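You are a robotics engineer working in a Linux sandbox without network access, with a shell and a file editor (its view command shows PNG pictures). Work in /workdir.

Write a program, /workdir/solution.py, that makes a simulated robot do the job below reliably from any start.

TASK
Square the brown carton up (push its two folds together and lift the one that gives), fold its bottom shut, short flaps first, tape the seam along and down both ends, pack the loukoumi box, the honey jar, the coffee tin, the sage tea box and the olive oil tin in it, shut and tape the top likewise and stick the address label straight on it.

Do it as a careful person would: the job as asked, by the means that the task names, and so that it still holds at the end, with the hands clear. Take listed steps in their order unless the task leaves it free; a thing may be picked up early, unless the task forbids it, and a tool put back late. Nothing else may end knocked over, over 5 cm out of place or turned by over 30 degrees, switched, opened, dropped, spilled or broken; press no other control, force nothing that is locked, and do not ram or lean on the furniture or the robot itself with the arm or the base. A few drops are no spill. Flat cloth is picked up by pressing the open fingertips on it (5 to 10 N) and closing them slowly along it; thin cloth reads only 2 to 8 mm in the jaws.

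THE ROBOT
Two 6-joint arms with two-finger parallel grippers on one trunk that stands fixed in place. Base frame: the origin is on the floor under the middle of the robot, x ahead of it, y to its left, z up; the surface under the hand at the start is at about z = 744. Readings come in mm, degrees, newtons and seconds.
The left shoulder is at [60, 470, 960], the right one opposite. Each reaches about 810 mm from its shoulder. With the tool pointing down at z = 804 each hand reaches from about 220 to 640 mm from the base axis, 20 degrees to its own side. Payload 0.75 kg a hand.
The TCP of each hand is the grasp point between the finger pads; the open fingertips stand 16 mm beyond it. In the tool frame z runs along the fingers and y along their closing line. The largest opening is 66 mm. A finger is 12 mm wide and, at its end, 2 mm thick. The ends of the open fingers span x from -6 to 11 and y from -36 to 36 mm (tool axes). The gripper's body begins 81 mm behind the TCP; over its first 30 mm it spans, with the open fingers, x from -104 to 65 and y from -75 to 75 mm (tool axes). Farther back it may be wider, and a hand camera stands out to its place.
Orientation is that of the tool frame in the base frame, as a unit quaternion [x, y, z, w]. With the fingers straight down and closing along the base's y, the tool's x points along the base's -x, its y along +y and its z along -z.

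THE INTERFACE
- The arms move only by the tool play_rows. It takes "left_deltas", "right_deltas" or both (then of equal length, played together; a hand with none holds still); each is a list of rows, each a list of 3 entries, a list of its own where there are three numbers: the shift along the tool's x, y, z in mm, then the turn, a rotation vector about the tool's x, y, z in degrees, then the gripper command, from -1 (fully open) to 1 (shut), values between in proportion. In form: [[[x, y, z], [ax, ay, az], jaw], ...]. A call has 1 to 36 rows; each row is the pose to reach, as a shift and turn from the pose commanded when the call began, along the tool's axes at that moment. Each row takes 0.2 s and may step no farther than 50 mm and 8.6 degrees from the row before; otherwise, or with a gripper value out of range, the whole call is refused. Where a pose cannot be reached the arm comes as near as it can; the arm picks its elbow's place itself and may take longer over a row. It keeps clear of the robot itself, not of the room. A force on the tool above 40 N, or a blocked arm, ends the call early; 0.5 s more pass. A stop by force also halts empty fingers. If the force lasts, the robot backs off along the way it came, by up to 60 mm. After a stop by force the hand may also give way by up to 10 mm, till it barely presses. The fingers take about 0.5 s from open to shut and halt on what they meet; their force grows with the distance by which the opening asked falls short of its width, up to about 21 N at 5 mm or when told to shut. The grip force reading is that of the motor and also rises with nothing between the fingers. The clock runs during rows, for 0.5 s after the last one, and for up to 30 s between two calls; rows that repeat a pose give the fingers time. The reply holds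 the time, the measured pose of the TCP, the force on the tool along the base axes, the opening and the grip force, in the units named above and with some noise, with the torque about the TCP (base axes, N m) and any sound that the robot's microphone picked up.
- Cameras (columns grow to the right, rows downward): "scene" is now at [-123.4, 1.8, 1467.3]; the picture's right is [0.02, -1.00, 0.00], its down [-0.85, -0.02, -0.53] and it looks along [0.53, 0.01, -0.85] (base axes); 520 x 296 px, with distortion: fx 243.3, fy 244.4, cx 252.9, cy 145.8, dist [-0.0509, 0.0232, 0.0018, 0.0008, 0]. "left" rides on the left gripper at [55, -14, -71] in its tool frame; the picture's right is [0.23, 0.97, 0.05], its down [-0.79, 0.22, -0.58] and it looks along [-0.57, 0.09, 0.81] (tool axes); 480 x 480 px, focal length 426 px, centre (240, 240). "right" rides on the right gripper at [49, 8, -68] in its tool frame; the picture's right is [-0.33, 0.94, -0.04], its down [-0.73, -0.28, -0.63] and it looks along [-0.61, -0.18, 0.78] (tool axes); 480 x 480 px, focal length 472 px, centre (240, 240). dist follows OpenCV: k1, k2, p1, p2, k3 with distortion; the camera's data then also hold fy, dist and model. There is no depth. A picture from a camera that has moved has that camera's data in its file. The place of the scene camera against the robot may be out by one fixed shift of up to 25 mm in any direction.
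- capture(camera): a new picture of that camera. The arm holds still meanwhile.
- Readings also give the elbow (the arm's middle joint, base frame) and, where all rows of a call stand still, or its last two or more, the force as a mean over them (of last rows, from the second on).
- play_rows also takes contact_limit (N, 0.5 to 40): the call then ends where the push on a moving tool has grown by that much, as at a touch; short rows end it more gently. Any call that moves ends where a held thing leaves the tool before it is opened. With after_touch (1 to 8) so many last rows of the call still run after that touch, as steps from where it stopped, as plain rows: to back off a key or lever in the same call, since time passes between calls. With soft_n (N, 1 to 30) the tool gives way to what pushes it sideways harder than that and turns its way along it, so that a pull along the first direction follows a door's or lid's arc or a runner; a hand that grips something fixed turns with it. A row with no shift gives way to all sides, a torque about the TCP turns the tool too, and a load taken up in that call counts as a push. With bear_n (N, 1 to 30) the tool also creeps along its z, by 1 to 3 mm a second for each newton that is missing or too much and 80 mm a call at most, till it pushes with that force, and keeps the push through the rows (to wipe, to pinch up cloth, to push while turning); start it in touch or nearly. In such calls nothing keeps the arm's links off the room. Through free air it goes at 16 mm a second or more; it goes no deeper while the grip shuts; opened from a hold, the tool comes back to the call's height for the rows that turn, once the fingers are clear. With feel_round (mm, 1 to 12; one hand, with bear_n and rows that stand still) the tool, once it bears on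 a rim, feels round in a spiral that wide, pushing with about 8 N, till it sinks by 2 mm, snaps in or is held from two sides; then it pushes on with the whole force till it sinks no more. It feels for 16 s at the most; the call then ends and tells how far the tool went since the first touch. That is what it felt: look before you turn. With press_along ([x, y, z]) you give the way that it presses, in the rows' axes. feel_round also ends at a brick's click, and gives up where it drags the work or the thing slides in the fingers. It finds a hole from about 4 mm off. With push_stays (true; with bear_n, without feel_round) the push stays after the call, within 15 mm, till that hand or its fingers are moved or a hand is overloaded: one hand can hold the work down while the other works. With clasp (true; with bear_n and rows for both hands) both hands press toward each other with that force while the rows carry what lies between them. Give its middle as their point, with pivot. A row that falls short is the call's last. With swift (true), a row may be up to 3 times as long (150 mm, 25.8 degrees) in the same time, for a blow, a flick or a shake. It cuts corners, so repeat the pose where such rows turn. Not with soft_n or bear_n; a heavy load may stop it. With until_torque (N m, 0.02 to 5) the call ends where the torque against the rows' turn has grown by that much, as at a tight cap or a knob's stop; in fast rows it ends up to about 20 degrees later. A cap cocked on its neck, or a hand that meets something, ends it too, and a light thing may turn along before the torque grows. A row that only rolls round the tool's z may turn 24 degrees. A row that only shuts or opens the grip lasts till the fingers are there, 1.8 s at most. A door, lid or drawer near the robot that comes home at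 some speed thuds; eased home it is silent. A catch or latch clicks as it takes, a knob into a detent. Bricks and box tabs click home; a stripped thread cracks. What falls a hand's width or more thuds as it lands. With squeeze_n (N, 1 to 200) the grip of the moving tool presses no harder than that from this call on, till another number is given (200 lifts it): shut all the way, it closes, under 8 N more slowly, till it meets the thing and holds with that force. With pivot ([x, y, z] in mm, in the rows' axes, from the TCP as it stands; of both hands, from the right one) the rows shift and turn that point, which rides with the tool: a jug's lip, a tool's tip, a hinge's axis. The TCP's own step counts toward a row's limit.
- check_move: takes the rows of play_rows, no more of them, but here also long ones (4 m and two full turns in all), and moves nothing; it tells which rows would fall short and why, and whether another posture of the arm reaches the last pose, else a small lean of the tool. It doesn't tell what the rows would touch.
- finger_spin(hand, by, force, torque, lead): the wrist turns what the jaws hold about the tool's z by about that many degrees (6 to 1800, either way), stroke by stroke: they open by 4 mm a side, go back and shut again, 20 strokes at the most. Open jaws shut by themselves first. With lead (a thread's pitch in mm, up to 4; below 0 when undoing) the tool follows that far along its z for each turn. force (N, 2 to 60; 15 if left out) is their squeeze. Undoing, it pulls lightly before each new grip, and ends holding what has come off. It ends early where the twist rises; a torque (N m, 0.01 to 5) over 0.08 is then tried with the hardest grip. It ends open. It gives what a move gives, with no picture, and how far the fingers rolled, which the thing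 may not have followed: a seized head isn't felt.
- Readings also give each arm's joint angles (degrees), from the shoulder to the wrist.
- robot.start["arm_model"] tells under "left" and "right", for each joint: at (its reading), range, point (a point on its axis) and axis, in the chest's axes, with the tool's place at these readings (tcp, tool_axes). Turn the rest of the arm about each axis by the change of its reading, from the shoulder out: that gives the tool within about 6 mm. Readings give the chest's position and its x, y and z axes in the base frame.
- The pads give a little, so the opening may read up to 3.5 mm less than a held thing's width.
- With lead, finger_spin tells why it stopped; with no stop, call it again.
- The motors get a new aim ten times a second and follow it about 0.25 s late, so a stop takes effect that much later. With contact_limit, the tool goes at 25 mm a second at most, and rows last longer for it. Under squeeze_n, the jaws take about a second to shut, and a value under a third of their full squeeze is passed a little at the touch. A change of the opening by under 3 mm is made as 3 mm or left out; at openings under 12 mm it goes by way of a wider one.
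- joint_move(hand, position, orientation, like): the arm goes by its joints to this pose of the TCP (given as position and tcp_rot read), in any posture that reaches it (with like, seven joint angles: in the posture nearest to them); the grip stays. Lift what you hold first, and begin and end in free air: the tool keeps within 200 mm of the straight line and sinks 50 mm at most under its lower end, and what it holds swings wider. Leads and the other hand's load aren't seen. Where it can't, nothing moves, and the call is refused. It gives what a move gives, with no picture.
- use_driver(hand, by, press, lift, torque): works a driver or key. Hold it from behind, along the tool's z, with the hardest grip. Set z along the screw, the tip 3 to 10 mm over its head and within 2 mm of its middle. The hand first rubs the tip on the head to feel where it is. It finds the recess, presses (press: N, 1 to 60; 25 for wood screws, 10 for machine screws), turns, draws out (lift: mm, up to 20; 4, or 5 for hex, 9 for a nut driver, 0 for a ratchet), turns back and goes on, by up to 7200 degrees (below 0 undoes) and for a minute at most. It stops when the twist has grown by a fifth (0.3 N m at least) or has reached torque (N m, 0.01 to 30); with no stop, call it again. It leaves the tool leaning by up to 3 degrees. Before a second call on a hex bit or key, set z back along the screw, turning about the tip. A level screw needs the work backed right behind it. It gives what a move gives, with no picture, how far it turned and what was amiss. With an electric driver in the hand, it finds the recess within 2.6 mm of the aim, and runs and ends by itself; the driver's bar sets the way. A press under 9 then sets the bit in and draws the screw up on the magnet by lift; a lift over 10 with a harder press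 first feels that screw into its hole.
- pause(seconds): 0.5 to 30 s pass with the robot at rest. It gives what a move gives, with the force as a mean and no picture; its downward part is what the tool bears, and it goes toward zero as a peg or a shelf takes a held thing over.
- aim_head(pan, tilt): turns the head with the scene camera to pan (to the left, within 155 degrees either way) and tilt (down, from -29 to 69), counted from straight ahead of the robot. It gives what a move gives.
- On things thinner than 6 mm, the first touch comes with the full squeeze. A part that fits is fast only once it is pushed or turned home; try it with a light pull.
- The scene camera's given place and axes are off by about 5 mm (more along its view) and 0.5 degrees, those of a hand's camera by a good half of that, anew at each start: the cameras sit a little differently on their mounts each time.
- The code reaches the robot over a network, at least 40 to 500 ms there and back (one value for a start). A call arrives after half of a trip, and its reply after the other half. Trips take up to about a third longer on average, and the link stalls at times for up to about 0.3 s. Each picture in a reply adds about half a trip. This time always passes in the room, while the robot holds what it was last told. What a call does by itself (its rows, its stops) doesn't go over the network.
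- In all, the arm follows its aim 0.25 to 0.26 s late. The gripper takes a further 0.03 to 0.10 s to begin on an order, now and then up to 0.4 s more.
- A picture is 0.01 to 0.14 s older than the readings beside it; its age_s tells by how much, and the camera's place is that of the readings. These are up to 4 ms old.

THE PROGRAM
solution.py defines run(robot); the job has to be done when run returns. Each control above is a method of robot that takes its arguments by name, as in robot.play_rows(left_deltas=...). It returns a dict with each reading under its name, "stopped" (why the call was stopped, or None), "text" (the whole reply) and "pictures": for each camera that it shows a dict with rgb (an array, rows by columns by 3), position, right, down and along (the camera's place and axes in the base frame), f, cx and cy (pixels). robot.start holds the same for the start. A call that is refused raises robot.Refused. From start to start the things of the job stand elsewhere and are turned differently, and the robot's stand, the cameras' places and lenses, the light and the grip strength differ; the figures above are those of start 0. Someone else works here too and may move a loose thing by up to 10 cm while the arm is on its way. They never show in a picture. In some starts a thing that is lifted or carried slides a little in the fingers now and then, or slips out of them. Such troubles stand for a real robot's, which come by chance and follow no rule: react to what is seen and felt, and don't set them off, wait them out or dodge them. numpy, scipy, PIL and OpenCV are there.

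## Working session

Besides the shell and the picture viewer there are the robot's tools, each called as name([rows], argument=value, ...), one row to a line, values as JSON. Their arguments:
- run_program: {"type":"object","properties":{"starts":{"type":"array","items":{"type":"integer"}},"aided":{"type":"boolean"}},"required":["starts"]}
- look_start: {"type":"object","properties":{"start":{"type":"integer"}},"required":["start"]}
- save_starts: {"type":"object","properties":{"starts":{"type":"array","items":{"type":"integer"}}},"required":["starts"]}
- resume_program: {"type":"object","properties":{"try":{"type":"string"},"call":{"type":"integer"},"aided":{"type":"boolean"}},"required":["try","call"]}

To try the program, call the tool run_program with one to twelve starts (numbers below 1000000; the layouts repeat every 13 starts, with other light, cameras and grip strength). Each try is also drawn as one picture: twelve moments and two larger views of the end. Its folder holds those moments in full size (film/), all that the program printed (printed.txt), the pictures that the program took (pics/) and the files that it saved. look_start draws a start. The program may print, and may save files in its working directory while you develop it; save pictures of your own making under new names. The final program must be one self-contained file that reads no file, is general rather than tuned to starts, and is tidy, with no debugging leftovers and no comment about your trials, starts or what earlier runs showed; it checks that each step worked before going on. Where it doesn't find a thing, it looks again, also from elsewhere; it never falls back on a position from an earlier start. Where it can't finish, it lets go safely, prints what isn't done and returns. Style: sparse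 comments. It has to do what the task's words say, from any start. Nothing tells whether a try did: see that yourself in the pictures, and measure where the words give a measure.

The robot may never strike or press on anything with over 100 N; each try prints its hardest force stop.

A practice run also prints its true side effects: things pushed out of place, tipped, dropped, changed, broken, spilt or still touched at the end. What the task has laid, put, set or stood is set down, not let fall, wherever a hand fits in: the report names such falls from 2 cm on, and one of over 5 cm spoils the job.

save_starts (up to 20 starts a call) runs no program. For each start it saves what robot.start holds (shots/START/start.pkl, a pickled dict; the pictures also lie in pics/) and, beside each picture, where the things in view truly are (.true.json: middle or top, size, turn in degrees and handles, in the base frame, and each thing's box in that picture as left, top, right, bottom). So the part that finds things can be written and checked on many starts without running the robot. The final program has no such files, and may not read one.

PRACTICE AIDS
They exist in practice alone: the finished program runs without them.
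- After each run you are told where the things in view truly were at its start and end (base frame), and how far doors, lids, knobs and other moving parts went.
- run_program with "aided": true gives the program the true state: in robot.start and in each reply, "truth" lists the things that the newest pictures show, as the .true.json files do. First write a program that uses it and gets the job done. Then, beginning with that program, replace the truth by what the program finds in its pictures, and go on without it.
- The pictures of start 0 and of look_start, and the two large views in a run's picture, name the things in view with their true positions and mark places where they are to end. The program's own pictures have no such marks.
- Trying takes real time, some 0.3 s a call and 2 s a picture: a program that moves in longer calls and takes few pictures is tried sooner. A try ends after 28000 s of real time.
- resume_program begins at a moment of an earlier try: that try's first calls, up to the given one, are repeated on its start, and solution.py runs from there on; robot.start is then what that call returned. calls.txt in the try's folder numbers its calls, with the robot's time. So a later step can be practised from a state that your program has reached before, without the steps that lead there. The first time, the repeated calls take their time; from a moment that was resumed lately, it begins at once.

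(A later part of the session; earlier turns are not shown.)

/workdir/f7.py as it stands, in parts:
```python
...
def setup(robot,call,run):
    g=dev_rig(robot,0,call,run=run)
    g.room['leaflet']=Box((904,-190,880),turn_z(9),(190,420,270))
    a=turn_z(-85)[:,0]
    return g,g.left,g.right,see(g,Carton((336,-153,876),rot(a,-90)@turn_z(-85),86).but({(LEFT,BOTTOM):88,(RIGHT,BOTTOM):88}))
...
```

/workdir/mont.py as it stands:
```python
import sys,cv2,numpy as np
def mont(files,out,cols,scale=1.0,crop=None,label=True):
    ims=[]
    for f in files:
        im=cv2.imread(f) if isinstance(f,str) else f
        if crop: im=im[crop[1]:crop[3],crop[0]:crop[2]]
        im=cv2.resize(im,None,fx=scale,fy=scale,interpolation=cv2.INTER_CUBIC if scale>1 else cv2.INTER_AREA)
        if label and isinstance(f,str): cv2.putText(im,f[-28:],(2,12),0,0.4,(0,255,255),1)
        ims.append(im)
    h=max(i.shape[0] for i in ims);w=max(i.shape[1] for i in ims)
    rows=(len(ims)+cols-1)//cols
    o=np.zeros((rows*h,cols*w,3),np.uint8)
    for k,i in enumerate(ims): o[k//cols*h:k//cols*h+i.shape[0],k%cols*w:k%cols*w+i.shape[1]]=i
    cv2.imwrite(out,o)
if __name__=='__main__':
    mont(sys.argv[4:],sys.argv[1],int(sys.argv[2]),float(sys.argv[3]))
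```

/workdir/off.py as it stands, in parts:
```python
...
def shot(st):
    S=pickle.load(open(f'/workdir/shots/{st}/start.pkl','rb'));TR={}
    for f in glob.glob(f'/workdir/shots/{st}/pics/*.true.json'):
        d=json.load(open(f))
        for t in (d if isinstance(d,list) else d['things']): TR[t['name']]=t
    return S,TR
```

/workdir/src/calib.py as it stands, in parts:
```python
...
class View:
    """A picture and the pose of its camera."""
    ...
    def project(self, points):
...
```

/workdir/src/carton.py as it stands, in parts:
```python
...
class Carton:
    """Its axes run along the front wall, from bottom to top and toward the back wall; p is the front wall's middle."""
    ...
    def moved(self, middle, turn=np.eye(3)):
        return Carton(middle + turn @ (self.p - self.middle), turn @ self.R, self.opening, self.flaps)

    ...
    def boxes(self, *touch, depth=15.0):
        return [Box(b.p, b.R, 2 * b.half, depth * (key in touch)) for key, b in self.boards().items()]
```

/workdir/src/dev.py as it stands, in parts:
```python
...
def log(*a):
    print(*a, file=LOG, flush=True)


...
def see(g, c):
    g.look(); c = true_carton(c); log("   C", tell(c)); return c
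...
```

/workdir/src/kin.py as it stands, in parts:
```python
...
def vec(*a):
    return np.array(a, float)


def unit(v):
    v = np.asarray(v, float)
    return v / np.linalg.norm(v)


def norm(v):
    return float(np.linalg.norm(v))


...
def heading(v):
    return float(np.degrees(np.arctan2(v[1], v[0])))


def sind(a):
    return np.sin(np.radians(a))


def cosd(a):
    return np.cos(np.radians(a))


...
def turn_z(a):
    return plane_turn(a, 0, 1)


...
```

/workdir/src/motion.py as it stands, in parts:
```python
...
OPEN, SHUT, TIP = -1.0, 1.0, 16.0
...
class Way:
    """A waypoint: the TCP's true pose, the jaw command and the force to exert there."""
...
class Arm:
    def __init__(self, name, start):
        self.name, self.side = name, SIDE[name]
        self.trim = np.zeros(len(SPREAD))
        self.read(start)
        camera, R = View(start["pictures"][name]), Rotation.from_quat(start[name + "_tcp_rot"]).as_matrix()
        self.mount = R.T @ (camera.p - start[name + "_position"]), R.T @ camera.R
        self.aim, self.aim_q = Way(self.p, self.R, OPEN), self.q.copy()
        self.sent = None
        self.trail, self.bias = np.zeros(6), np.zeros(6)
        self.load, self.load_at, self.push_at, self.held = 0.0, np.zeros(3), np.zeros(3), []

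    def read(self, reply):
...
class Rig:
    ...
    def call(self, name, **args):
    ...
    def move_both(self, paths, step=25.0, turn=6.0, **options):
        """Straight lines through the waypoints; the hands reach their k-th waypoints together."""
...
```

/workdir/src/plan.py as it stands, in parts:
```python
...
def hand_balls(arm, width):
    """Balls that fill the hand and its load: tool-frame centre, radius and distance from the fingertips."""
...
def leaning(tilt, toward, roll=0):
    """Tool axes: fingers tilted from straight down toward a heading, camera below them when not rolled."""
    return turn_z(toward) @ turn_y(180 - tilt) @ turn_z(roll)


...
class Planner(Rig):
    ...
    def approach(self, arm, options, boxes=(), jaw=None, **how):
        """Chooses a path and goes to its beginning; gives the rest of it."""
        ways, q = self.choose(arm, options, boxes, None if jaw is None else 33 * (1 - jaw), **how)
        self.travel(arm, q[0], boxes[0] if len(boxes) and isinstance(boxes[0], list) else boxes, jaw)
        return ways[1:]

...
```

View /workdir/start0/pics/000_scene.png

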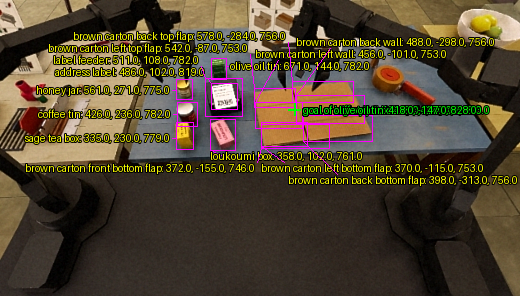

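```bash
cd /workdir; tail -32 runs/039_start0/solution.py; echo ------; tail -22 runs/040_start0/solution.py; echo -----; tail -18 runs/045_start0/solution.py; echo ----; tail -12 runs/046_start0/solution.py; echo ---; tail -12 runs/048_start0/solution.py; ls shots; ls runs | tail -5
```

```text
    opts=[[back(w,60),back(w,30),w] for s in ss for h in range(-60,61,10) for y in (1,-1) for w in [tip_at(p+s*al+45*way,frame(rot(out,h)@-way,y=y*out))]]
    g.move(arm,*g.approach(arm,opts,[c.boxes(),[],[]],jaw_for(40)),step=12);g.jaws(arm,SHUT)
    if press: g.move(arm,Way(arm.aim.p,arm.aim.R,push=-press*Z))
def unpinch(g,arm):
    g.move(arm,Way(arm.aim.p,arm.aim.R));g.jaws(arm,jaw_for(40));g.move(arm,back(arm.aim,60))
def edge_pose(point,inward,outside,rho,gap,push,flip=1,dip=8):
    """inner finger's lower outer edge runs along inward and ends at point"""
    R=frame(inward,x=flip*Z);sy=np.sign(R[:,1]@outside)
    e=R@vec(.35*flip,.4*sy,1)
    R=rot(np.cross(e,inward),np.degrees(np.arccos(unit(e)@inward)))@R
    R=rot(np.cross(Z,inward),dip)@rot(np.cross(outside,Z),rho)@R
    return Way(point-R@vec(2-6*flip,-sy*(gap/2+2),TIP),R,jaw_for(gap),-push*Z)
def main(robot):
    g,L,R,c=setup(robot,116,38)
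    a,n=c.R[:,0],c.R[:,2]
    def on(wall,f,s,r):
        p,al,way,out=c.flap(wall,BOTTOM,f);return p+(80-s)*al+r*way+2*out
    E=lambda rho,gap,push,s=50,z=0,dip=8: edge_pose(on(RIGHT,98,s,45)+z*Z,-a,n,rho,gap,push,dip=dip)
    F=lambda rho,gap,push,s=48,z=0,dip=8: edge_pose(on(LEFT,98,s,45)+z*Z,a,-n,rho,gap,push,flip=-1,dip=dip)
    g.move(R,E(5,66,0,115,85),E(45,0,0,45,85,20),E(45,0,0,45,60,20),E(45,0,10,52,9,20),step=8);see(g,c)
    g.move(L,F(85,66,14),F(88,48,14),F(88,30,14),F(88,30,14),F(70,30,7,58,4),F(45,42,5,84,10,15),F(20,62,5,112,13,25),F(0,66,12,118,8,33),turn=5,step=6);see(g,c)
    c=see(g,c);top=c.middle+52.5*Z
    RR=leaning(30,70,135);pr=top+80*a+30*n
    g.move(R,back(R.aim,0,30),tip_at(pr+30*Z,RR),tip_at(pr,RR,push=-6*Z),step=10)
    wl=F(0,66,9,118,8,33);sh=vec(-10,10,0)
    def mv(w,k,t): 
        v=about(w,top,Z,k);return Way(v.p+sh*k/55,rot(Z,k*t)@w.R,None,w.push)
    wr=R.aim
    g.move_both({L:[mv(wl,k,.3) for k in (0,20,40,58)],R:[mv(wr,k,0) for k in (0,20,40,58)]},step=8,turn=4)
    g.move(R,back(R.aim,30,40));c=see(g,c)
    t=TRUTH['red tape gun'];p=vec(*t['centre'])
    g.peek(R,p+vec(-40,0,330),p,c.boxes());log(TRUTH['red tape gun'])
------
    if press: g.move(arm,Way(arm.aim.p,arm.aim.R,push=-press*Z))
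def unpinch(g,arm):
    g.move(arm,Way(arm.aim.p,arm.aim.R));g.jaws(arm,jaw_for(40));g.move(arm,back(arm.aim,60))
def edge_pose(point,inward,outside,rho,gap,push,flip=1,dip=8):
    """inner finger's lower outer edge runs along inward and ends at point"""
    R=frame(inward,x=flip*Z);sy=np.sign(R[:,1]@outside)
    e=R@vec(.35*flip,.4*sy,1)
    R=rot(np.cross(e,inward),np.degrees(np.arccos(unit(e)@inward)))@R
    R=rot(np.cross(Z,inward),dip)@rot(np.cross(outside,Z),rho)@R
    return Way(point-R@vec(2-6*flip,-sy*(gap/2+2),TIP),R,jaw_for(gap),-push*Z)
def main(robot):
    g,L,R,c=setup(robot,124,39)
    a,n=c.R[:,0],c.R[:,2];top=c.middle+52.5*Z
    RL=leaning(45,-60,0);pl=top-85*a-22*n
    g.move(L,back(L.aim,0,80),tip_at(pl-15*n+75*Z,RL,SHUT),tip_at(pl-15*n+45*Z,RL),tip_at(pl,RL,push=-4*Z),step=10)
    wl,wr=L.aim,Way(R.aim.p,R.aim.R,push=-4*Z);sh=vec(0,15,0)
    def mv(w,k): 
        t=w.p+TIP*w.R[:,2];return tip_at(top+rot(Z,k)@(t-top)+sh*k/55,w.R,None,w.push)
    g.move_both({L:[mv(wl,k) for k in (0,20,40,60,72)],R:[mv(wr,k) for k in (0,20,40,60,72)]},step=8,turn=4);c=see(g,c)
    g.move_both({h:[back(h.aim,0,80)] for h in g.arms});c=see(g,c)
    p=vec(540,-560,g.table)
    g.peek(R,p+vec(-40,0,360),p,c.boxes());log([t for k,t in TRUTH.items() if 'gun' in k])
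-----
    global GG,ROL
    t=TRUTH['red tape gun'];c,h=R.R.T@(vec(*t['centre'])-R.p),R.R.T@(vec(*t['handles'][0])-R.p)
    if os.getcwd()!='/tmp/dry':
        u=unit((c-h)*[1,0,1]);GG=np.column_stack([u,Y,np.cross(u,Y)]);ROL=h+234*u-34.5*Y
    R.push_at=ROL;log('  roller',ROL)
    R.held=[(*(ROL+GG@vec(*p)),r) for p,r in (((0,0,14),14),((0,0,-14),14),((-105,60,0),56),((-45,20,0),30),((-180,34,0),18))]
def main(robot):
    g,L,R,c=setup(robot,132,40);T=g.table
    c=shift_carton(g,c,(400,-235),-92)
    gun_pick(g,c,(618,-587),40);g.look(R);gun_fix(R)
    a,n=c.R[:,0],c.R[:,2];top=c.middle+52.5*Z
    RL=leaning(60,-75,180);pl=top-95*a
    g.move(L,*g.approach(L,[[tip_at(pl+80*Z,RL),tip_at(pl+40*Z,RL),tip_at(pl+3*Z,RL,push=-10*Z)]],[c.boxes(),[],[]],OPEN),step=8)
    see(g,c);g.look(L)
    W=lambda s,z,d=-45,f=0,fa=0: gun_way(top+s*a+(12+z)*Z,d,a,-f*Z-fa*a)
    g.move(R,*g.approach(R,[[W(-50,50),W(-50,5),W(-50,0,f=6)]],[c.boxes(),[],[]],least=-50),step=8);g.look(L);see(g,c);g.look(R);gun_in_hand(R)
    for s in (10,110):
        g.move(R,W(s,0,f=6),step=8);g.look(L);see(g,c);g.look(R);gun_in_hand(R)
----
        h=h0+wrap(h-h0)
        ws+=[gun_way(p0+t*(p-p0),d0+t*(d-d0),turn_z(h0+t*(h-h0))[:,0]) for t in (.2,.4,.6,.8,1)];p0,d0,h0=p,d,h
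    g.move(g.right,*ws,**k)
def main(robot):
    g,L,R,c=setup(robot,147,45);T=g.table
    g.look(R);gun_fix(R);log(gun_state(R))
    a,n=c.R[:,0],c.R[:,2];top=c.middle+52.5*Z
    gun_go(g,(top+260*a-100*Z,-10,heading(a)),(top+180*a+40*Z,-30,heading(a)),(top-50*a+50*Z,-45,heading(a)),step=20);g.look(R);gun_fix(R)
    W=lambda s,z,d=-45,f=0,fa=0: gun_way(top+s*a+(12+z)*Z,d,a,-f*Z-fa*a)
    g.move(R,W(-50,25),W(-50,5),W(-50,0,f=6),step=8);g.look(L);see(g,c);g.look(R);gun_in_hand(R)
    for s in (10,110):
        g.move(R,W(s,0,f=6),step=8);g.look(L);see(g,c);g.look(R);gun_in_hand(R)
---
    R.load,R.load_at=2,vec(-40,16,40)
    g.move(R,Way(h+150*Z-45*u,RR(45)),Way(h+90*Z-10*u,RR(45)),Way(h+32*Z,RR(45)),step=8)
    R.load,R.held,R.push_at=0,[],np.zeros(3)
    g.jaws(R,OPEN);g.move(R,Way(h+130*Z,RR(40)));g.look(R);log(TRUTH['red tape gun'])
def main(robot):
    g,L,R,c=setup(robot,191,47);T=g.table
    g.look(R);gun_fix(R)
    a,n=c.R[:,0],c.R[:,2];top=c.middle+52.5*Z
    gun_put(g,(618,-587),40)
    g.peek(R,top+300*a+80*Z,top+124*a-20*Z,c.boxes());log([k for k in TRUTH if 'flap' not in k])
    p=vec(700,-540,T+30);g.peek(R,p+vec(-60,-20,200),p,c.boxes())
    p=vec(900,-190,T+130);g.peek(R,vec(640,-280,T+270),p,c.boxes())
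0
1
10
11
12
2
3
4
5
6
7
8
9
052_start0
053_start0
054_start0
055_start0
056_start0
```

```bash
cd /workdir; ./lq 56 | head -50; cat runs/056_start0/calls.txt | tail -24 | cut -c1-120
```

```text
 C mid [421 -231 876] yaw -91  open 88 B[90, 88, 90, 90] T[0, 0, 0, 0]
205 l p [421 -46 899] e [-1.6 1.7 -2.9]  F [-8 7 2] w 65.7
206 r p [417 -414 903] e [-1.5 1.1 3.7]  F [6 -3 -4] w 65.4
207 l p [424 -90 883] e [2.1 0.7 1.4]  F [-9 20 2] w 65.7
207 r p [418 -374 880] e [-1.1 -1.6 0.7]  F [9 -13 -6] w 65.4
 C mid [422 -230 876] yaw -88  open 88 B[90, 88, 90, 90] T[0, 0, 0, 0]
209 l p [425 -90 890] e [2.8 0.4 -1.4]  F [-0 11 -7] w 65.7
209 r p [416 -374 889] e [-3.2 -1.5 -0.2]  F [2 -10 -7] w 65.4
 C mid [422 -230 876] yaw -88  open 88 B[90, 88, 90, 90] T[0, 0, 0, 0]
211 l p [424 -90 912] e [1.7 0.9 0.7]  F [-0 9 -7] w 65.7
211 r p [419 -374 911] e [-0.3 -1.5 2.2]  F [0 -10 -8] w 65.4
 C mid [422 -230 876] yaw -88  open 88 B[90, 88, 90, 90] T[0, 0, 0, 0]
213 l p [423 -90 955] e [0.6 0.5 -2 ]  F [1 8 -7] w 65.7
213 r p [418 -372 954] e [-1.4 0.4 0.2]  F [0 -9 -6] w 65.4
 C mid [421 -229 907] yaw -88  open 88 B[90, 88, 90, 90] T[0, 0, 0, 0]
215 l p [399 -107 956] e [-23.7 -15.8 4.3]  F [2 -3 4] w 65.7
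215 r p [413 -354 951] e [-6.1 16.9 0.9]  F [2 -0 2] w 65.4
 C mid [427 -230 876] yaw -92  open 88 B[90, 88, 90, 90] T[0, 0, 0, 0]
217 l p [397 -109 951] e [-25.3 -15.5 3.7]  F [2 -1 4] w 65.7
217 r p [413 -353 947] e [-6.4 16.2 -0.5]  F [0 0 2] w 65.4
 C mid [427 -230 876] yaw -92  open 88 B[90, 88, 90, 90] T[0, 0, 0, 0]
219 l p [402 -111 963] e [-22.3 -16.2 14.1]  F [-0 5 6] w 63.8
219 r p [419 -360 958] e [-2.7 11 9.2]  F [-4 -3 9] w 62.7
 C mid [469 -235 872] yaw -93  open 88 B[90, 88, 90, 90] T[0, 0, 0, 0]
221 l p [398 -114 957] e [-24.9 -17 6.2]  F [10 -9 -3] w 65.7
221 r p [412 -357 955] e [-7.3 15.9 3.7]  F [6 -1 -4] w 65.4
 C mid [501 -236 875] yaw -95  open 88 B[90, 88, 90, 90] T[-7, 0, 0, 0]
223 !! ['stops so far: 1, the hardest at 53 N', 'stopped in row 11 (right hand): the force on the tool passed its limit at 53 N (the readings are from after the stop); the commanded pose is now the measured one']
223 l p [410 -118 935] e [-12.3 -21 70.4]  F [3 -6 2] w 65.7
223 r p [428 -357 932] e [8.4 17.6 69.2]  F [-6 1 4] w 65.4
Traceback (most recent call last):
<run_path>.Trouble: the arm was stopped: stopped in row 11 (right hand): the force on the tool passed its limit at 53 N (the readings are from after the stop); the commanded pose is now the measured one

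200 336.3 s aim_head
201 338.6 s play_rows
202 344.4 s play_rows
203 345.3 s play_rows
204 345.4 s capture
205 346.3 s play_rows
206 347.1 s play_rows
207 349.9 s play_rows
208 349.9 s capture
209 350.9 s play_rows
210 351.0 s capture
211 352.2 s play_rows
212 352.3 s capture
213 354.1 s play_rows
214 354.1 s capture
215 355.4 s play_rows
216 355.5 s capture
217 356.7 s play_rows
218 356.8 s capture
219 360.4 s play_rows
220 360.4 s capture
221 364.1 s play_rows
222 364.1 s capture
223 366.8 s play_rows
```

```bash
cd /workdir; cat > e8.py <<'E'
def main(robot):
    g,L,R,c=setup(robot,203,53);T=g.table
    for jaw,tilt,roll,f in ((OPEN,25,0,10),(OPEN,25,180,10),(OPEN,8,0,10),(OPEN,0,0,10),(SHUT,25,0,10),(SHUT,25,90,10),(OPEN,25,0,18),(OPEN,25,0,5)):
        a=unit(c.R[:,0]*[1,1,0]);m=c.middle*[1,1,0]
        def W(arm,out,z,push):
            s=-arm.side
            RR=leaning(90-tilt,heading(-s*a),roll)
            return Way(m+s*(124+out)*a+(T+z)*Z-RR@vec(2,0,TIP),RR,jaw,-s*push*a)
        log('###',jaw,tilt,roll,f)
        try:
            for h in g.arms: g.approach(h,[[W(h,35,150,0)]],c.boxes(),jaw,least=-5)
        except Trouble as e: log(e);continue
        g.move_both({h:[W(h,12,132,0),W(h,2,132,0),W(h,2,132,f)] for h in g.arms},step=8)
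        g.move_both({h:[W(h,2,162,f)] for h in g.arms},step=15);see(g,c)
        g.call('pause',seconds=3);see(g,c)
        g.move_both({h:[W(h,2,135,f),W(h,2,135,0),W(h,35,150,0)] for h in g.arms},step=8);c=see(g,c)
E
./mk f7.py e8.py; python3 dry.py 53 203
```

```text
dry ok
```

resume_program(try="053_start0", call=203, aided=true)

```text
start 0: the program ran to its end; ended at 499 s after 79 calls; force stops 0; side effects: none; picture: runs/057_start0/film.png
truly, at the start (base frame, mm): loukoumi box middle [358.0, 102.0, 761.0], turned 27.0 degrees; brown carton inside top [418.0, -147.0, 828.0], turned -81.0 degrees; honey jar middle [561.0, 271.0, 775.0], turned -93.0 degrees; coffee tin middle [426.0, 236.0, 782.0], turned 5.0 degrees; sage tea box middle [335.0, 230.0, 779.0], turned -167.0 degrees; olive oil tin middle [671.0, 144.0, 782.0], turned -80.0 degrees; address label middle [486.0, 102.0, 819.0], turned -76.0 degrees; brown carton left bottom flap middle [370.0, -115.0, 753.0], turned to 0.0 degrees (shut 90.0, open 0.0); brown carton front bottom flap middle [372.0, -155.0, 746.0], turned to 0.0 degrees (shut 90.0, open 0.0); label feeder middle [511.0, 108.0, 782.0], turned -76.0 degrees; brown carton left wall middle [456.0, -101.0, 753.0], turned to 2.0 degrees (shut 90.0, open 0.0); brown carton back bottom flap middle [398.0, -313.0, 756.0], turned to 0.0 degrees (shut 90.0, open 0.0); brown carton left top flap middle [542.0, -87.0, 753.0], turned to 0.0 degrees (shut 90.0, open 0.0); brown carton back wall middle [488.0, -298.0, 756.0], turned to 178.0 degrees (shut 90.0, open 0.0); brown carton front top flap middle [552.0, -126.0, 746.0], turned to 0.0 degrees (shut 90.0, open 0.0); brown carton back top flap middle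 [578.0, -284.0, 756.0], turned to 0.0 degrees (shut 90.0, open 0.0)
truly, at the end (base frame, mm): brown carton middle [348.0, -228.0, 876.0], turned -73.0 degrees; loukoumi box middle [358.0, 102.0, 761.0], turned 27.0 degrees; brown carton inside top [426.0, -203.0, 920.0], turned -73.0 degrees; honey jar middle [561.0, 271.0, 775.0], turned -93.0 degrees; coffee tin middle [426.0, 236.0, 782.0], turned 5.0 degrees; sage tea box middle [335.0, 230.0, 779.0], turned -167.0 degrees; olive oil tin middle [671.0, 144.0, 782.0], turned -80.0 degrees; address label middle [486.0, 102.0, 819.0], turned -76.0 degrees; brown carton left wall middle [390.0, -90.0, 876.0], turned to 87.6 degrees (shut 90.0, open 0.0); brown carton right wall middle [463.0, -322.0, 876.0], turned to 87.6 degrees (shut 90.0, open 0.0); brown carton left bottom flap middle [401.0, -129.0, 923.0], turned to 89.8 degrees (shut 90.0, open 0.0); brown carton left top flap middle [390.0, -90.0, 788.0], turned to -0.0 degrees (shut 90.0, open 0.0); brown carton front bottom flap middle [386.0, -215.0, 926.0], turned to 90.1 degrees (shut 90.0, open 0.0); brown carton back bottom flap middle [467.0, -197.0, 926.0], turned to 90.1 degrees (shut 90.0, open 0.0); brown carton back wall middle [506.0, -185.0, 876.0], turned to 92.4 degrees (shut 90.0, open 0.0); brown carton front top flap middle [348.0, -228.0, 784.0], turned to 0.4 degrees (shut 90.0, open 0.0)
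truly, parts that move: brown carton left bottom flap turns from 90 (shut) to 0 (open) degrees: 0 at the start, 0 to 90 on the way, 89.8 at the end; brown carton front bottom flap turns from 90 (shut) to 0 (open) degrees: 0 at the start, 0 to 90.3 on the way, 90.1 at the end; brown carton left wall turns from 90 (shut) to 0 (open) degrees: 2 at the start, 2 to 87.6 on the way, 87.6 at the end; brown carton back bottom flap turns from 90 (shut) to 0 (open) degrees: 0 at the start, 0 to 90.3 on the way, 90.1 at the end; brown carton left top flap turns from 90 (shut) to 0 (open) degrees: 0 at the start, 0 to 0 on the way, -0 at the end; brown carton back wall turns from 90 (shut) to 0 (open) degrees: 178 at the start, 92.4 to 178 on the way, 92.4 at the end; brown carton front top flap turns from 90 (shut) to 0 (open) degrees: 0 at the start, 0 to 0.4 on the way, 0.4 at the end; brown carton back top flap turns from 90 (shut) to 0 (open) degrees: 0 at the start, 0 to 1.1 on the way, 1 at the end
```

```bash
cd /workdir; ./lq | grep -e '###' -e ' C ' -e '!!' -e room | cut -c1-70
```

```text
 C mid [421 -231 876] yaw -91  open 88 B[90, 88, 90, 90] T[0, 0, 0, 0]
### -1.0 25 0 10
 C mid [423 -229 876] yaw -88  open 88 B[90, 88, 90, 90] T[0, 0, 0, 0]
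 C mid [423 -229 876] yaw -88  open 88 B[90, 88, 90, 90] T[0, 0, 0, 0]
 C mid [424 -228 876] yaw -88  open 88 B[90, 88, 90, 90] T[0, 0, 0, 0]
### -1.0 25 180 10
 C mid [425 -226 876] yaw -85  open 88 B[90, 88, 90, 90] T[0, 0, 0, 0]
 C mid [425 -226 876] yaw -85  open 88 B[90, 88, 90, 90] T[0, 0, 0, 0]
 C mid [425 -225 876] yaw -85  open 88 B[90, 88, 90, 90] T[0, 0, 0, 0]
### -1.0 8 0 10
 C mid [421 -224 905] yaw -83  open 88 B[90, 88, 90, 90] T[0, 0, 0, 0]
 C mid [421 -224 906] yaw -83  open 88 B[90, 88, 90, 90] T[0, 0, 0, 0]
 C mid [424 -223 876] yaw -84  open 88 B[90, 88, 90, 90] T[0, 0, 0, 0]
### -1.0 0 0 10
 C mid [420 -222 904] yaw -82  open 88 B[90, 88, 90, 90] T[0, 0, 0, 0]
 C mid [420 -221 904] yaw -82  open 88 B[90, 88, 90, 90] T[0, 0, 0, 0]
 C mid [423 -220 876] yaw -83  open 88 B[90, 88, 90, 90] T[0, 0, 0, 0]
### 1.0 25 0 10
 C mid [423 -218 876] yaw -81  open 88 B[90, 88, 90, 90] T[0, 0, 0, 0]
 C mid [423 -218 876] yaw -81  open 88 B[90, 88, 90, 90] T[0, 0, 0, 0]
 C mid [423 -217 876] yaw -81  open 88 B[90, 88, 90, 90] T[0, 0, 0, 0]
### 1.0 25 90 10
 C mid [423 -214 876] yaw -78  open 88 B[90, 88, 90, 90] T[0, 0, 0, 0]
 C mid [423 -213 876] yaw -78  open 88 B[90, 88, 90, 90] T[0, 0, 0, 0]
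 C mid [423 -214 876] yaw -78  open 88 B[90, 88, 90, 90] T[0, 0, 0, 0]
### -1.0 25 0 18
 C mid [425 -210 876] yaw -75  open 88 B[90, 88, 90, 90] T[0, 0, 0, 0]
 C mid [425 -210 876] yaw -75  open 88 B[90, 88, 90, 90] T[0, 0, 0, 0]
 C mid [425 -210 876] yaw -75  open 88 B[90, 88, 90, 90] T[0, 0, 0, 0]
### -1.0 25 0 5
 C mid [426 -206 876] yaw -72  open 88 B[90, 88, 90, 90] T[0, 0, 0, 0]
 C mid [426 -206 876] yaw -72  open 88 B[90, 88, 90, 90] T[0, 0, 0, 0]
 C mid [427 -206 876] yaw -73  open 88 B[90, 88, 90, 90] T[0, 0, 0, 0]
```

```bash
cd /workdir; cat > t.py <<'E'
from off import *
for st in range(13):
    S,TR=shot(st)
    f=lambda n:(lambda t:f"{n.split()[-2][:3]}({t['centre'][0]:.0f},{t['centre'][1]:.0f},{t['yaw']:.0f})")(TR[n]) if n in TR else '-'
    print(st,TR.get('brown carton back wall',{}).get('size'),' '.join(f(n) for n in('brown carton inside','loukoumi box','honey jar','coffee tin','sage tea box','olive oil tin','label feeder','red tape gun')))
S,TR=shot(0)
print(TR['honey jar'],TR['address label'],sep='\n')
class F: start=S
g=Planner(F);g.table=0
for st in range(13):
    F.start=shot(st)[0];print([a.mount[0].round() for a in Planner(F).arms],end=' ')
E
python3 t.py
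```

```text
Traceback (most recent call last):
  File "/workdir/t.py", line 5, in <module>
    print(st,TR.get('brown carton back wall',{}).get('size'),' '.join(f(n) for n in('brown carton inside','loukoumi box','honey jar','coffee tin','sage tea box','olive oil tin','label feeder','red tape gun')))
                                                             ~~~~~~~~^^^^^^^^^^^^^^^^^^^^^^^^^^^^^^^^^^^^^^^^^^^^^^^^^^^^^^^^^^^^^^^^^^^^^^^^^^^^^^^^^^^^^^^^^^^^^^^^^^^^^^^^^^^^^^^^^^^^^^^^^^^^^^^^^^^^^^^^^^^
  File "/workdir/t.py", line 5, in <genexpr>
    print(st,TR.get('brown carton back wall',{}).get('size'),' '.join(f(n) for n in('brown carton inside','loukoumi box','honey jar','coffee tin','sage tea box','olive oil tin','label feeder','red tape gun')))
                                                                      ~^^^
  File "/workdir/t.py", line 4, in <lambda>
    f=lambda n:(lambda t:f"{n.split()[-2][:3]}({t['centre'][0]:.0f},{t['centre'][1]:.0f},{t['yaw']:.0f})")(TR[n]) if n in TR else '-'
               ~~~~~~~~~~~~~~~~~~~~~~~~~~~~~~~~~~~~~~~~~~~~~~~~~~~~~~~~~~~~~~~~~~~~~~~~~~~~~~~~~~~~~~~~~~~^^^^^^^
  File "/workdir/t.py", line 4, in <lambda>
    f=lambda n:(lambda t:f"{n.split()[-2][:3]}({t['centre'][0]:.0f},{t['centre'][1]:.0f},{t['yaw']:.0f})")(TR[n]) if n in TR else '-'
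                                                ~^^^^^^^^^^
KeyError: 'centre'
```

```bash
cd /workdir; sed -i "s/'brown carton inside',/'brown carton',/" t.py; python3 t.py
```

```text
0 None - lou(358,102,27) hon(561,271,-93) cof(426,236,5) tea(335,230,-167) oil(671,144,-80) lab(511,108,-76) -
1 None bro(457,-129,-91) lou(330,147,-108) hon(419,130,-179) cof(550,115,-69) tea(400,317,-157) oil(270,275,2) lab(545,222,-86) -
2 None - lou(449,97,67) hon(397,288,61) cof(449,226,116) tea(521,31,-22) oil(603,247,-44) - -
3 None - lou(358,63,173) hon(461,13,-168) cof(420,298,-4) tea(583,60,40) oil(387,153,-159) - -
4 None bro(390,-136,-97) lou(420,97,-3) hon(545,193,-148) cof(626,147,13) tea(335,221,-85) oil(404,190,115) lab(578,36,-103) -
5 None bro(494,-184,-95) lou(431,92,173) hon(307,100,-133) cof(357,285,4) tea(567,227,-168) oil(439,173,-158) - -
6 None - lou(293,139,126) hon(382,77,154) cof(436,216,58) tea(415,337,27) oil(314,350,-105) lab(602,59,-64) -
7 None - lou(457,-18,-104) hon(342,134,-47) cof(450,245,-13) tea(356,223,66) oil(518,182,-124) lab(588,18,-103) -
8 None - lou(338,90,-1) hon(553,243,12) cof(425,229,162) tea(333,235,-49) oil(420,41,59) - -
9 None bro(413,-163,-124) lou(318,124,-92) hon(311,305,-83) cof(536,244,155) tea(414,277,136) oil(404,88,-55) - -
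10 None - lou(347,160,122) hon(489,50,-56) cof(473,127,110) tea(418,274,180) oil(611,225,-10) lab(688,122,-106) -
11 None bro(495,-64,-96) lou(436,376,146) hon(338,278,80) cof(572,84,-65) tea(361,137,-27) oil(457,148,-100) - -
12 None - lou(324,170,-137) hon(502,300,-70) cof(301,334,-174) tea(430,264,-172) oil(426,141,178) lab(592,155,-87) -
{'name': 'honey jar', 'centre': [561.0, 271.0, 775.0], 'size': [50.0, 50.0, 62.0], 'yaw': -93.0, 'tilt': 0, 'foot_top_z': [744.0, 807.0], 'box': [265, 232, 320, 310]}
{'name': 'address label', 'centre': [486.0, 102.0, 819.0], 'size': [76.0, 114.0, 0.0], 'yaw': -76.0, 'tilt': 0, 'foot_top_z': [819.0, 820.0], 'box': [24, 121, 162, 257]}
[array([ 55., -13., -72.]), array([ 49.,   7., -68.])] [array([ 49., -14., -72.]), array([ 52.,  12., -72.])] [array([ 46.,  -9., -71.]), array([ 53.,  12., -68.])] [array([ 48., -16., -73.]), array([ 48.,   6., -68.])] [array([ 53., -17., -76.]), array([ 48.,  12., -68.])] [array([ 46., -17., -73.]), array([ 49.,  12., -68.])] [array([ 53.,  -9., -75.]), array([ 50.,   8., -70.])] [array([ 54., -15., -75.]), array([ 50.,   6., -73.])] [array([ 54., -12., -76.]), array([ 55.,   8., -73.])] [array([ 48., -11., -71.]), array([ 49.,  10., -72.])] [array([ 54.,  -8., -74.]), array([ 47.,  17., -73.])] [array([ 48.,  -8., -73.]), array([ 51.,  14., -71.])] [array([ 49., -14., -71.]), array([ 48.,  13., -72.])] 
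```

```bash
cd /workdir; cat > t.py <<'E'
from off import *
for st in range(13):
    S,TR=shot(st)
    print(st,{k[13:]:t['size'] for k,t in TR.items() if 'carton' in k and 'size' in t})
S,TR=shot(0)
class F: start=S
g=Planner(F);g.table=0;R=g.right
c=Carton((0,-80,52.5),np.column_stack([X,Z,-Y]),90);c=c.moved(vec(0,0,52.5))
B=c.boxes()
def gap(p,Rt,w):
    b=hand_balls(R,w);cc=p[:,None]+np.einsum('nij,kj->nki',Rt,b[:,:3]);gp=1e9
    for bx in B:
        d=np.maximum(np.abs((cc-bx.p)@bx.R)-bx.half,0);gp=np.minimum(gp,(np.linalg.norm(d,axis=-1)-b[:,3]).min(-1))
    return gp
tl=np.arange(-40,41,5)
for h in (40,70):
  for yaws,nm in ((np.arange(0,360,10),'any'),((90,270),'close along a'),((0,180),'close along n'),((70,110,250,290),'20 off')):
    print('TCP',h,nm)
    o=[(t,y) for t in tl for y in yaws];Rs=np.array([leaning(t,y) for t,y in o])
    for n in (0,10,20,30,40,50):
        row=''
        for s in (0,20,40,55,70,90):
            gp=np.min([gap(np.tile(vec(s,n,h),(len(o),1))+k*Z,Rs,66) for k in (0,20,40,60,80,100,130)],0);i=gp.argmax()
            row+=f'{gp[i]:4.0f}({o[i][0]:3d},{o[i][1]:3d})'
        print(f' n{n:2d}',row)
E
python3 t.py
```

```text
0 {'inside': [228.0, 148.0]}
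1 {'': [240.0, 101.0, 4.0], 'inside': [228.0, 148.0]}
2 {'inside': [228.0, 148.0]}
3 {'inside': [228.0, 148.0]}
4 {'': [240.0, 101.0, 4.0], 'inside': [228.0, 148.0]}
5 {'': [240.0, 101.0, 4.0], 'inside': [228.0, 148.0]}
6 {'inside': [228.0, 148.0]}
7 {'inside': [228.0, 148.0]}
8 {'inside': [228.0, 148.0]}
9 {'': [240.0, 101.0, 4.0], 'inside': [228.0, 148.0]}
10 {'inside': [228.0, 148.0]}
11 {'': [240.0, 101.0, 4.0], 'inside': [228.0, 148.0]}
12 {'inside': [228.0, 148.0]}
TCP 40 any
 n 0    7(  0,330)   7(  0,210)   7(  0,210)   6(  0,150)   4( 30,  0)   4( 40,  0)
 n10    8( 15, 40)   8( 15, 40)   8( 15, 40)   7( 20, 60)   4(-20,200)   3(-40,190)
 n20   10( 25, 50)  10( 25, 50)  10( 25, 50)  10( 25, 50)   6(-30,210)   4( 40, 20)
 n30   10( 35,140)  11( 35, 40)  11( 35, 40)  11( 35, 40)  11( 35, 40)   1( 40, 30)
 n40    8( 35, 50)   8( 35, 50)   8( 35, 50)   8( 35, 50)   8( 35, 50)  -2( 35, 40)
 n50   -0( 35, 70)  -0( 35, 70)  -0( 35, 70)  -0( 35, 70)  -0( 35, 60)  -7( 40, 50)
TCP 40 close along a
 n 0   -7( 10, 90)  -7( 10, 90)  -7( 10, 90) -11(-20,270)  -9( 10, 90) -10(-10, 90)
 n10   -4( 20, 90)  -4( 20, 90)  -4( 20, 90) -11(-15,270)  -9( 15, 90) -10(-15, 90)
 n20   -2( 25, 90)  -2( 25, 90)  -2( 25, 90) -11(-25,270)  -9( 25, 90) -10(-10, 90)
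 n30   -2( 25, 90)  -2( 25, 90)  -2( 25, 90) -11(-30,270)  -9(-30,270) -10( -5, 90)
 n40    0( 30, 90)   0( 30, 90)   0( 30, 90) -10(-40, 90)  -9( 30, 90) -10(-30, 90)
 n50   -5( 35, 90)  -5( 35, 90)  -5( 35, 90)  -7(-35, 90)  -9( 35, 90)  -7(-35, 90)
TCP 40 close along n
 n 0    4(  0,  0)   4(-10,180)   4(-10,180)   4(-10,180)   4( 30,  0)   4( 40,  0)
 n10   -6( -5,  0)  -6(-20,180)  -6(-40,180)  -6(-40,180)  -6(-40,180)  -6(-40,180)
 n20  -14(-35,  0) -14(-30,  0) -14(-40,180) -14(-40,180) -12(-40,  0)  -7(-35,  0)
 n30   -9(-10,  0)  -9(-15,180)  -9(-15,180)  -9(-15,180)  -9(-15,180)  -9(-35,  0)
 n40  -12(-10,  0) -12(-30,180) -12(-40,180) -12(-40,180) -12(-40,  0)  -7(-35,  0)
 n50  -10(-10,  0) -10(-25,180) -10(-40,180) -10(-40,180) -10(-40,180)  -7(-35,  0)
TCP 40 20 off
 n 0   -1( 15, 70)  -1( 15, 70)  -1( 15, 70)  -3( 15, 70)  -9( 10,110) -12( 10,110)
 n10    4( 20, 70)   4( 20, 70)   4( 20, 70)  -0( 20, 70)  -9( 10,250) -10( 25, 70)
 n20    2( 25, 70)   2( 25, 70)   2( 25, 70)   2( 25, 70) -11( 30, 70) -10( 30, 70)
 n30    1( 30, 70)   1( 30, 70)   1( 30, 70)   1( 30, 70) -10( 10,250) -10( 30, 70)
 n40   -2( 30, 70)  -2( 30, 70)  -2( 30, 70)  -2( 30, 70)  -8( 35, 70) -10( 30, 70)
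 n50   -0( 35, 70)  -0( 35, 70)  -0( 35, 70)  -0( 35, 70)  -8( 35, 70) -10(-40, 70)
TCP 70 any
 n 0    7(  0,330)   7(  0,210)   7(  0,210)   6(  0,150)   4( 15,  0)   4( 10,  0)
 n10   11( 20, 60)  11( 20, 60)  11( 20, 60)   9( 15, 50)   5( 15, 30)   4( 20, 20)
 n20   15( 25, 60)  15( 25, 60)  15( 25, 60)  12( 20, 50)   9( 25, 40)   4( 40, 20)
 n30   15( 30, 50)  15( 30, 50)  15( 30, 50)  15( 30, 50)  11( 35, 40)   2( 35, 30)
 n40   15( 30, 70)  15( 30, 70)  15( 30, 70)  13( 30, 60)   8( 35, 50)  -2( 35, 40)
 n50   12( 30, 90)  12( 30, 90)  11( 30, 80)   7( 35, 70)   2( 35, 60)  -6( 40,190)
TCP 70 close along a
 n 0   -3( 10, 90)  -3( 10, 90)  -3( 10, 90) -11(-25,270)  -9( 10, 90) -10(-10, 90)
 n10    1( 15, 90)   1( 15, 90)   1( 15, 90) -11(-15,270)  -9( 10, 90) -10( 25,270)
 n20    6( 20, 90)   6( 20, 90)   4( 20, 90) -11(-25,270)  -9( 25, 90) -10( 20,270)
 n30   12( 25, 90)  12( 25, 90)   4( 20, 90) -11(-30,270)  -9(-30,270) -10( 15,270)
 n40   11( 30, 90)  11( 30, 90)   4( 20, 90) -10( 40,270)  -9( 20, 90) -10(-30, 90)
 n50   12( 30, 90)  12( 30, 90)   4( 25, 90)  -7(-35, 90)  -9( 35, 90)  -7(-35, 90)
TCP 70 close along n
 n 0    4(  0,  0)   4(-10,180)   4(-10,180)   4(-10,180)   4( 15,  0)   4( 10,  0)
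 n10   -6( -5,  0)  -6(-20,180)  -6(-40,180)  -6(-40,180)  -6(-40,180)  -6(-40,180)
 n20  -14(-40,  0) -14(-30,  0) -14(-40,180) -14(-40,180) -12(-40,  0)  -7(-35,  0)
 n30   -9(-10,  0)  -9(-15,180)  -9(-15,180)  -9(-15,  0)  -9(-15,180)  -9(-35,  0)
 n40  -12(-10,  0) -12(-30,180) -12(-40,180) -12(-40,180) -12(-40,  0)  -7(-35,  0)
 n50  -10(-10,  0) -10(-25,180) -10(-40,180) -10(-40,180) -10(-40,180)  -7(-35,  0)
TCP 70 20 off
 n 0   -1( 10, 70)  -1( 10, 70)  -1( 10, 70)  -3( 15, 70)  -9( 10,110)  -9( 15,110)
 n10    4( 20, 70)   4( 20, 70)   4( 20, 70)   0( 25, 70)  -9( 10,110)  -9( 15,110)
 n20   10( 25, 70)  10( 25, 70)  10( 25, 70)   2( 25, 70)  -9( 10,110)  -9( 15,110)
 n30   12( 25, 70)  12( 25, 70)  12( 25, 70)   4( 30, 70)  -8( 35, 70)  -9( 15,110)
 n40   15( 30, 70)  15( 30, 70)  15( 30, 70)   4( 30, 70)  -8( 35, 70)  -9( 15,110)
 n50    8( 25,110)   8( 25,110)   8( 25, 70)   7( 35, 70)  -6( 40, 70)  -9( 15,110)
```

```bash
cd /workdir; cat > t.py <<'E'
from off import *
from scipy.optimize import minimize
S,TR=shot(0)
class F: start=S
g=Planner(F);R=g.right;R.mount=(vec(52,11,-70),R.mount[1])
G=dict(lou=(105,54,35,31,0),hon=(55,55,66,61,1),cof=(58,58,77,69,1),sag=(65,44,74,66,0),oil=(55,36,77,68,0))
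HB={k:hand_balls(R,min(66,v[1]+12)) for k,v in G.items()}
def outline(k,x):
    l,w,h,_,rd=G[k]
    if rd: t=np.arange(0,360,30);q=np.c_[cosd(t),sind(t)]*l/2
    else: q=np.array([(i,j) for i in np.linspace(-1,1,7) for j in (-1,1)]+[(i,j) for i in(-1,1) for j in (-.5,0,.5)])*[l/2,w/2]
    return x[:2]+q@turn_z(x[2])[:2,:2].T
def sd(k,x,p):
    l,w,h,_,rd=G[k];q=(p[:,:2]-x[:2])@turn_z(x[2])[:2,:2]
    if rd: return np.hypot(*q.T)-l/2
    d=np.abs(q)-[l/2,w/2];return np.hypot(*np.maximum(d,0).T)+np.minimum(d.max(1),0)
def gaps(v,order):
    X5=v.reshape(5,5);out=[]
    for i,(k,x) in enumerate(zip(order,X5)):
        o=outline(k,x);out+=[120-np.abs(o[:,0]).max(),80-np.abs(o[:,1]).max()]
        b=HB[k];p=vec(x[0],x[1],8+G[k][3]-6)-x[4]*turn_z(x[2])[:,0]+b[:,:3]@leaning(x[3],x[2]).T
        for ax,hw in ((0,120),(1,80)):
          for sg in (1,-1):
            e=hw-sg*p[:,ax];up=p[:,2]-184
            out.append((np.where(up>0,np.hypot(np.maximum(e,0),up),e)-b[:,3]).min())
        for k2,x2 in zip(order[:i],X5):
            out.append(min(sd(k2,x2,o).min(),sd(k,x,outline(k2,x2)).min())/1.3)
            e=sd(k2,x2,p);up=p[:,2]-8-G[k2][2]
            out.append((np.where(up>0,np.hypot(np.maximum(e,0),up),e)-b[:,3]).min()+2)
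    return np.array(out)
rs=np.random.default_rng(int(sys.argv[1]));res=[];import time;t0=time.time()
while time.time()-t0<240:
    order=['lou']+list(rs.permutation(['hon','cof','sag','oil']));v=[];bd=[]
    for k in order:
        s,n=rs.uniform(-70,70),rs.choice([-35,35]);tw=rs.uniform(40,140) if n>0 else rs.uniform(215,255)
        v+=[s,n,tw,30,0];bd+=[(-100,100),(-60,60),(5,260),(0,38),(0,dict(lou=25,sag=10,oil=6).get(k,3))]
    r=minimize(lambda u:-u[-1],np.r_[v,-20],jac=lambda u:-np.eye(26)[-1],bounds=bd+[(None,None)],constraints=dict(type='ineq',fun=lambda u:gaps(u[:-1],order)-u[-1]),method='SLSQP',options=dict(maxiter=70))
    res.append((gaps(r.x[:-1],order).min(),order,r.x[:-1].reshape(5,5).round().astype(int).tolist()))
print(len(res))
for r in sorted(res)[::-1][:4]: print(round(r[0],1),[str(k) for k in r[1]],r[2])
E
export OMP_NUM_THREADS=1 OPENBLAS_NUM_THREADS=1; python3 t.py 1 & python3 t.py 2; wait
```

```text
164
2.4 ['lou', 'hon', 'sag', 'cof', 'oil'] [[-17, -16, 232, 19, 0], [51, 42, 67, 34, 3], [32, -38, 231, 19, 0], [-89, -12, 196, 27, 1], [-47, 47, 101, 21, 0]]
2.3 ['lou', 'oil', 'hon', 'cof', 'sag'] [[-67, -19, 239, 26, 4], [-27, -45, 239, 30, 0], [-21, 50, 117, 33, 1], [34, 32, 118, 16, 0], [29, -38, 236, 19, 1]]
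1.1 ['lou', 'hon', 'oil', 'sag', 'cof'] [[55, 28, 33, 30, 0], [36, -52, 260, 24, 0], [-30, 46, 54, 21, 2], [-22, -19, 203, 27, 0], [-91, -15, 197, 26, 3]]
0.8 ['lou', 'sag', 'oil', 'cof', 'hon'] [[-60, -33, 204, 38, 14], [-47, 44, 98, 24, 0], [22, -41, 236, 17, 0], [90, 42, 39, 37, 3], [35, 26, 56, 19, 3]]
177
4.4 ['lou', 'cof', 'sag', 'oil', 'hon'] [[-10, 16, 67, 21, 3], [62, 25, 46, 30, 0], [27, -37, 247, 21, 4], [-80, -44, 219, 38, 4], [-71, 47, 124, 32, 0]]
2.2 ['lou', 'sag', 'hon', 'cof', 'oil'] [[-15, -15, 231, 21, 0], [32, -39, 231, 19, 0], [-91, -17, 202, 38, 0], [40, 49, 87, 30, 0], [-33, 45, 59, 17, 0]]
1.4 ['lou', 'oil', 'hon', 'sag', 'cof'] [[-18, 20, 122, 22, 0], [34, -46, 239, 17, 0], [-52, -42, 231, 24, 2], [-81, 16, 131, 31, 0], [51, 41, 72, 19, 1]]
0.8 ['lou', 'sag', 'oil', 'cof', 'hon'] [[8, 19, 53, 22, 0], [67, 3, 54, 19, 1], [-32, 44, 53, 19, 2], [-56, -49, 234, 36, 0], [29, -45, 236, 24, 0]]
```

```bash
cd /workdir; python3 - <<'E'
s=open('t.py').read()
s=s.replace("X5=v.reshape(5,5);out=[]","X5=np.r_[END*91,0,90,0,0,v].reshape(5,5);out=[]").replace("        o=outline(k,x);out+=","        if not i: continue\n        o=outline(k,x);out+=")
s=s.replace("lou=(105,54","lou=(150,58").replace("    for k in order:\n","    for k in order[1:]:\n").replace("eye(26)","eye(21)").replace("rs=np","END=int(sys.argv[1])*2-3;rs=np").replace("<240","<120")
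s=s.replace("s,n=rs.uniform(-70,70),rs.choice([-35,35])","s,n=Q.pop()").replace("v=[];bd=[]","v=[];bd=[];Q=list(rs.permutation([(END*s,n) for s in(-68,20) for n in (-38,38)]))").replace("(0,dict(lou","(-4,dict(lou")
open('t.py','w').write(s)
E
export OMP_NUM_THREADS=1 OPENBLAS_NUM_THREADS=1; python3 t.py 1 > /tmp/a & python3 t.py 2; wait; cat /tmp/a
```

```text
Traceback (most recent call last):
  File "/workdir/t.py", line 39, in <module>
    res.append((gaps(r.x[:-1],order).min(),order,r.x[:-1].reshape(5,5).round().astype(int).tolist()))
                                                 ~~~~~~~~~~~~~~~~^^^^^
ValueError: cannot reshape array of size 20 into shape (5,5)
Traceback (most recent call last):
  File "/workdir/t.py", line 39, in <module>
    res.append((gaps(r.x[:-1],order).min(),order,r.x[:-1].reshape(5,5).round().astype(int).tolist()))
                                                 ~~~~~~~~~~~~~~~~^^^^^
ValueError: cannot reshape array of size 20 into shape (5,5)
```

```bash
cd /workdir; sed -i 's/r.x\[:-1\].reshape(5,5)/r.x[:-1].reshape(4,5)/' t.py
export OMP_NUM_THREADS=1 OPENBLAS_NUM_THREADS=1; python3 t.py 1 > /tmp/a & python3 t.py 2; wait; cat /tmp/a; cp t.py layout.py
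```

```text
88
11.5 ['lou', 'cof', 'hon', 'oil', 'sag'] [[19, -40, 255, 26, 3], [-53, 41, 113, 31, 3], [-76, -31, 223, 26, 3], [25, 36, 90, 27, 0]]
11.4 ['lou', 'hon', 'cof', 'sag', 'oil'] [[-72, -39, 230, 35, 3], [8, -40, 232, 34, 3], [25, 36, 90, 27, -1], [-57, 36, 123, 26, -4]]
11.3 ['lou', 'hon', 'sag', 'cof', 'oil'] [[-50, 42, 112, 31, 1], [25, 36, 90, 30, -4], [-75, -31, 222, 31, 2], [0, -39, 260, 25, 4]]
10.7 ['lou', 'sag', 'hon', 'cof', 'oil'] [[26, 37, 90, 29, 0], [-68, -36, 231, 28, 3], [16, -39, 239, 28, -2], [-54, 37, 121, 26, -4]]
90
8.2 ['lou', 'hon', 'sag', 'oil', 'cof'] [[34, -9, 223, 16, -4], [-27, 38, 94, 26, -4], [80, 39, 47, 33, 2], [-23, -43, 250, 22, -4]]
7.9 ['lou', 'sag', 'oil', 'hon', 'cof'] [[75, 33, 53, 32, 8], [-29, -35, 260, 26, -1], [-21, 35, 64, 27, 1], [31, -24, 224, 19, -4]]
7.1 ['lou', 'cof', 'hon', 'sag', 'oil'] [[79, 40, 46, 35, 3], [-25, -46, 235, 31, 3], [-23, 36, 106, 30, 0], [35, -16, 223, 16, -4]]
7.0 ['lou', 'cof', 'oil', 'sag', 'hon'] [[82, 40, 43, 38, 3], [-25, -41, 246, 33, 3], [-31, 40, 90, 29, -1], [35, -6, 224, 12, 2]]
```

```bash
cd /workdir; cat > t.py <<'E'
from off import *
ims=[]
for st in range(13):
    S,TR=shot(st);v=View(S['pictures']['scene']);T=TR['honey jar']['foot_top_z'][0]
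    A,B=np.meshgrid(np.arange(600,-900,-3.),np.arange(1000,120,-3.))
    u=v.project(np.c_[B.ravel(),A.ravel(),np.full(A.size,T)]).astype(np.float32).reshape(*A.shape,2)
    im=cv2.remap(v.rgb[:,:,::-1],u,None,cv2.INTER_CUBIC);cv2.putText(im,str(st),(3,26),0,1,(0,255,255),2);ims.append(im)
rows=[np.hstack((ims+[ims[0]*0]*2)[i:i+3]) for i in range(0,15,3)]
cv2.imwrite('v/a.png',np.vstack(rows))
E
python3 t.py
```

```text
(no output)
```

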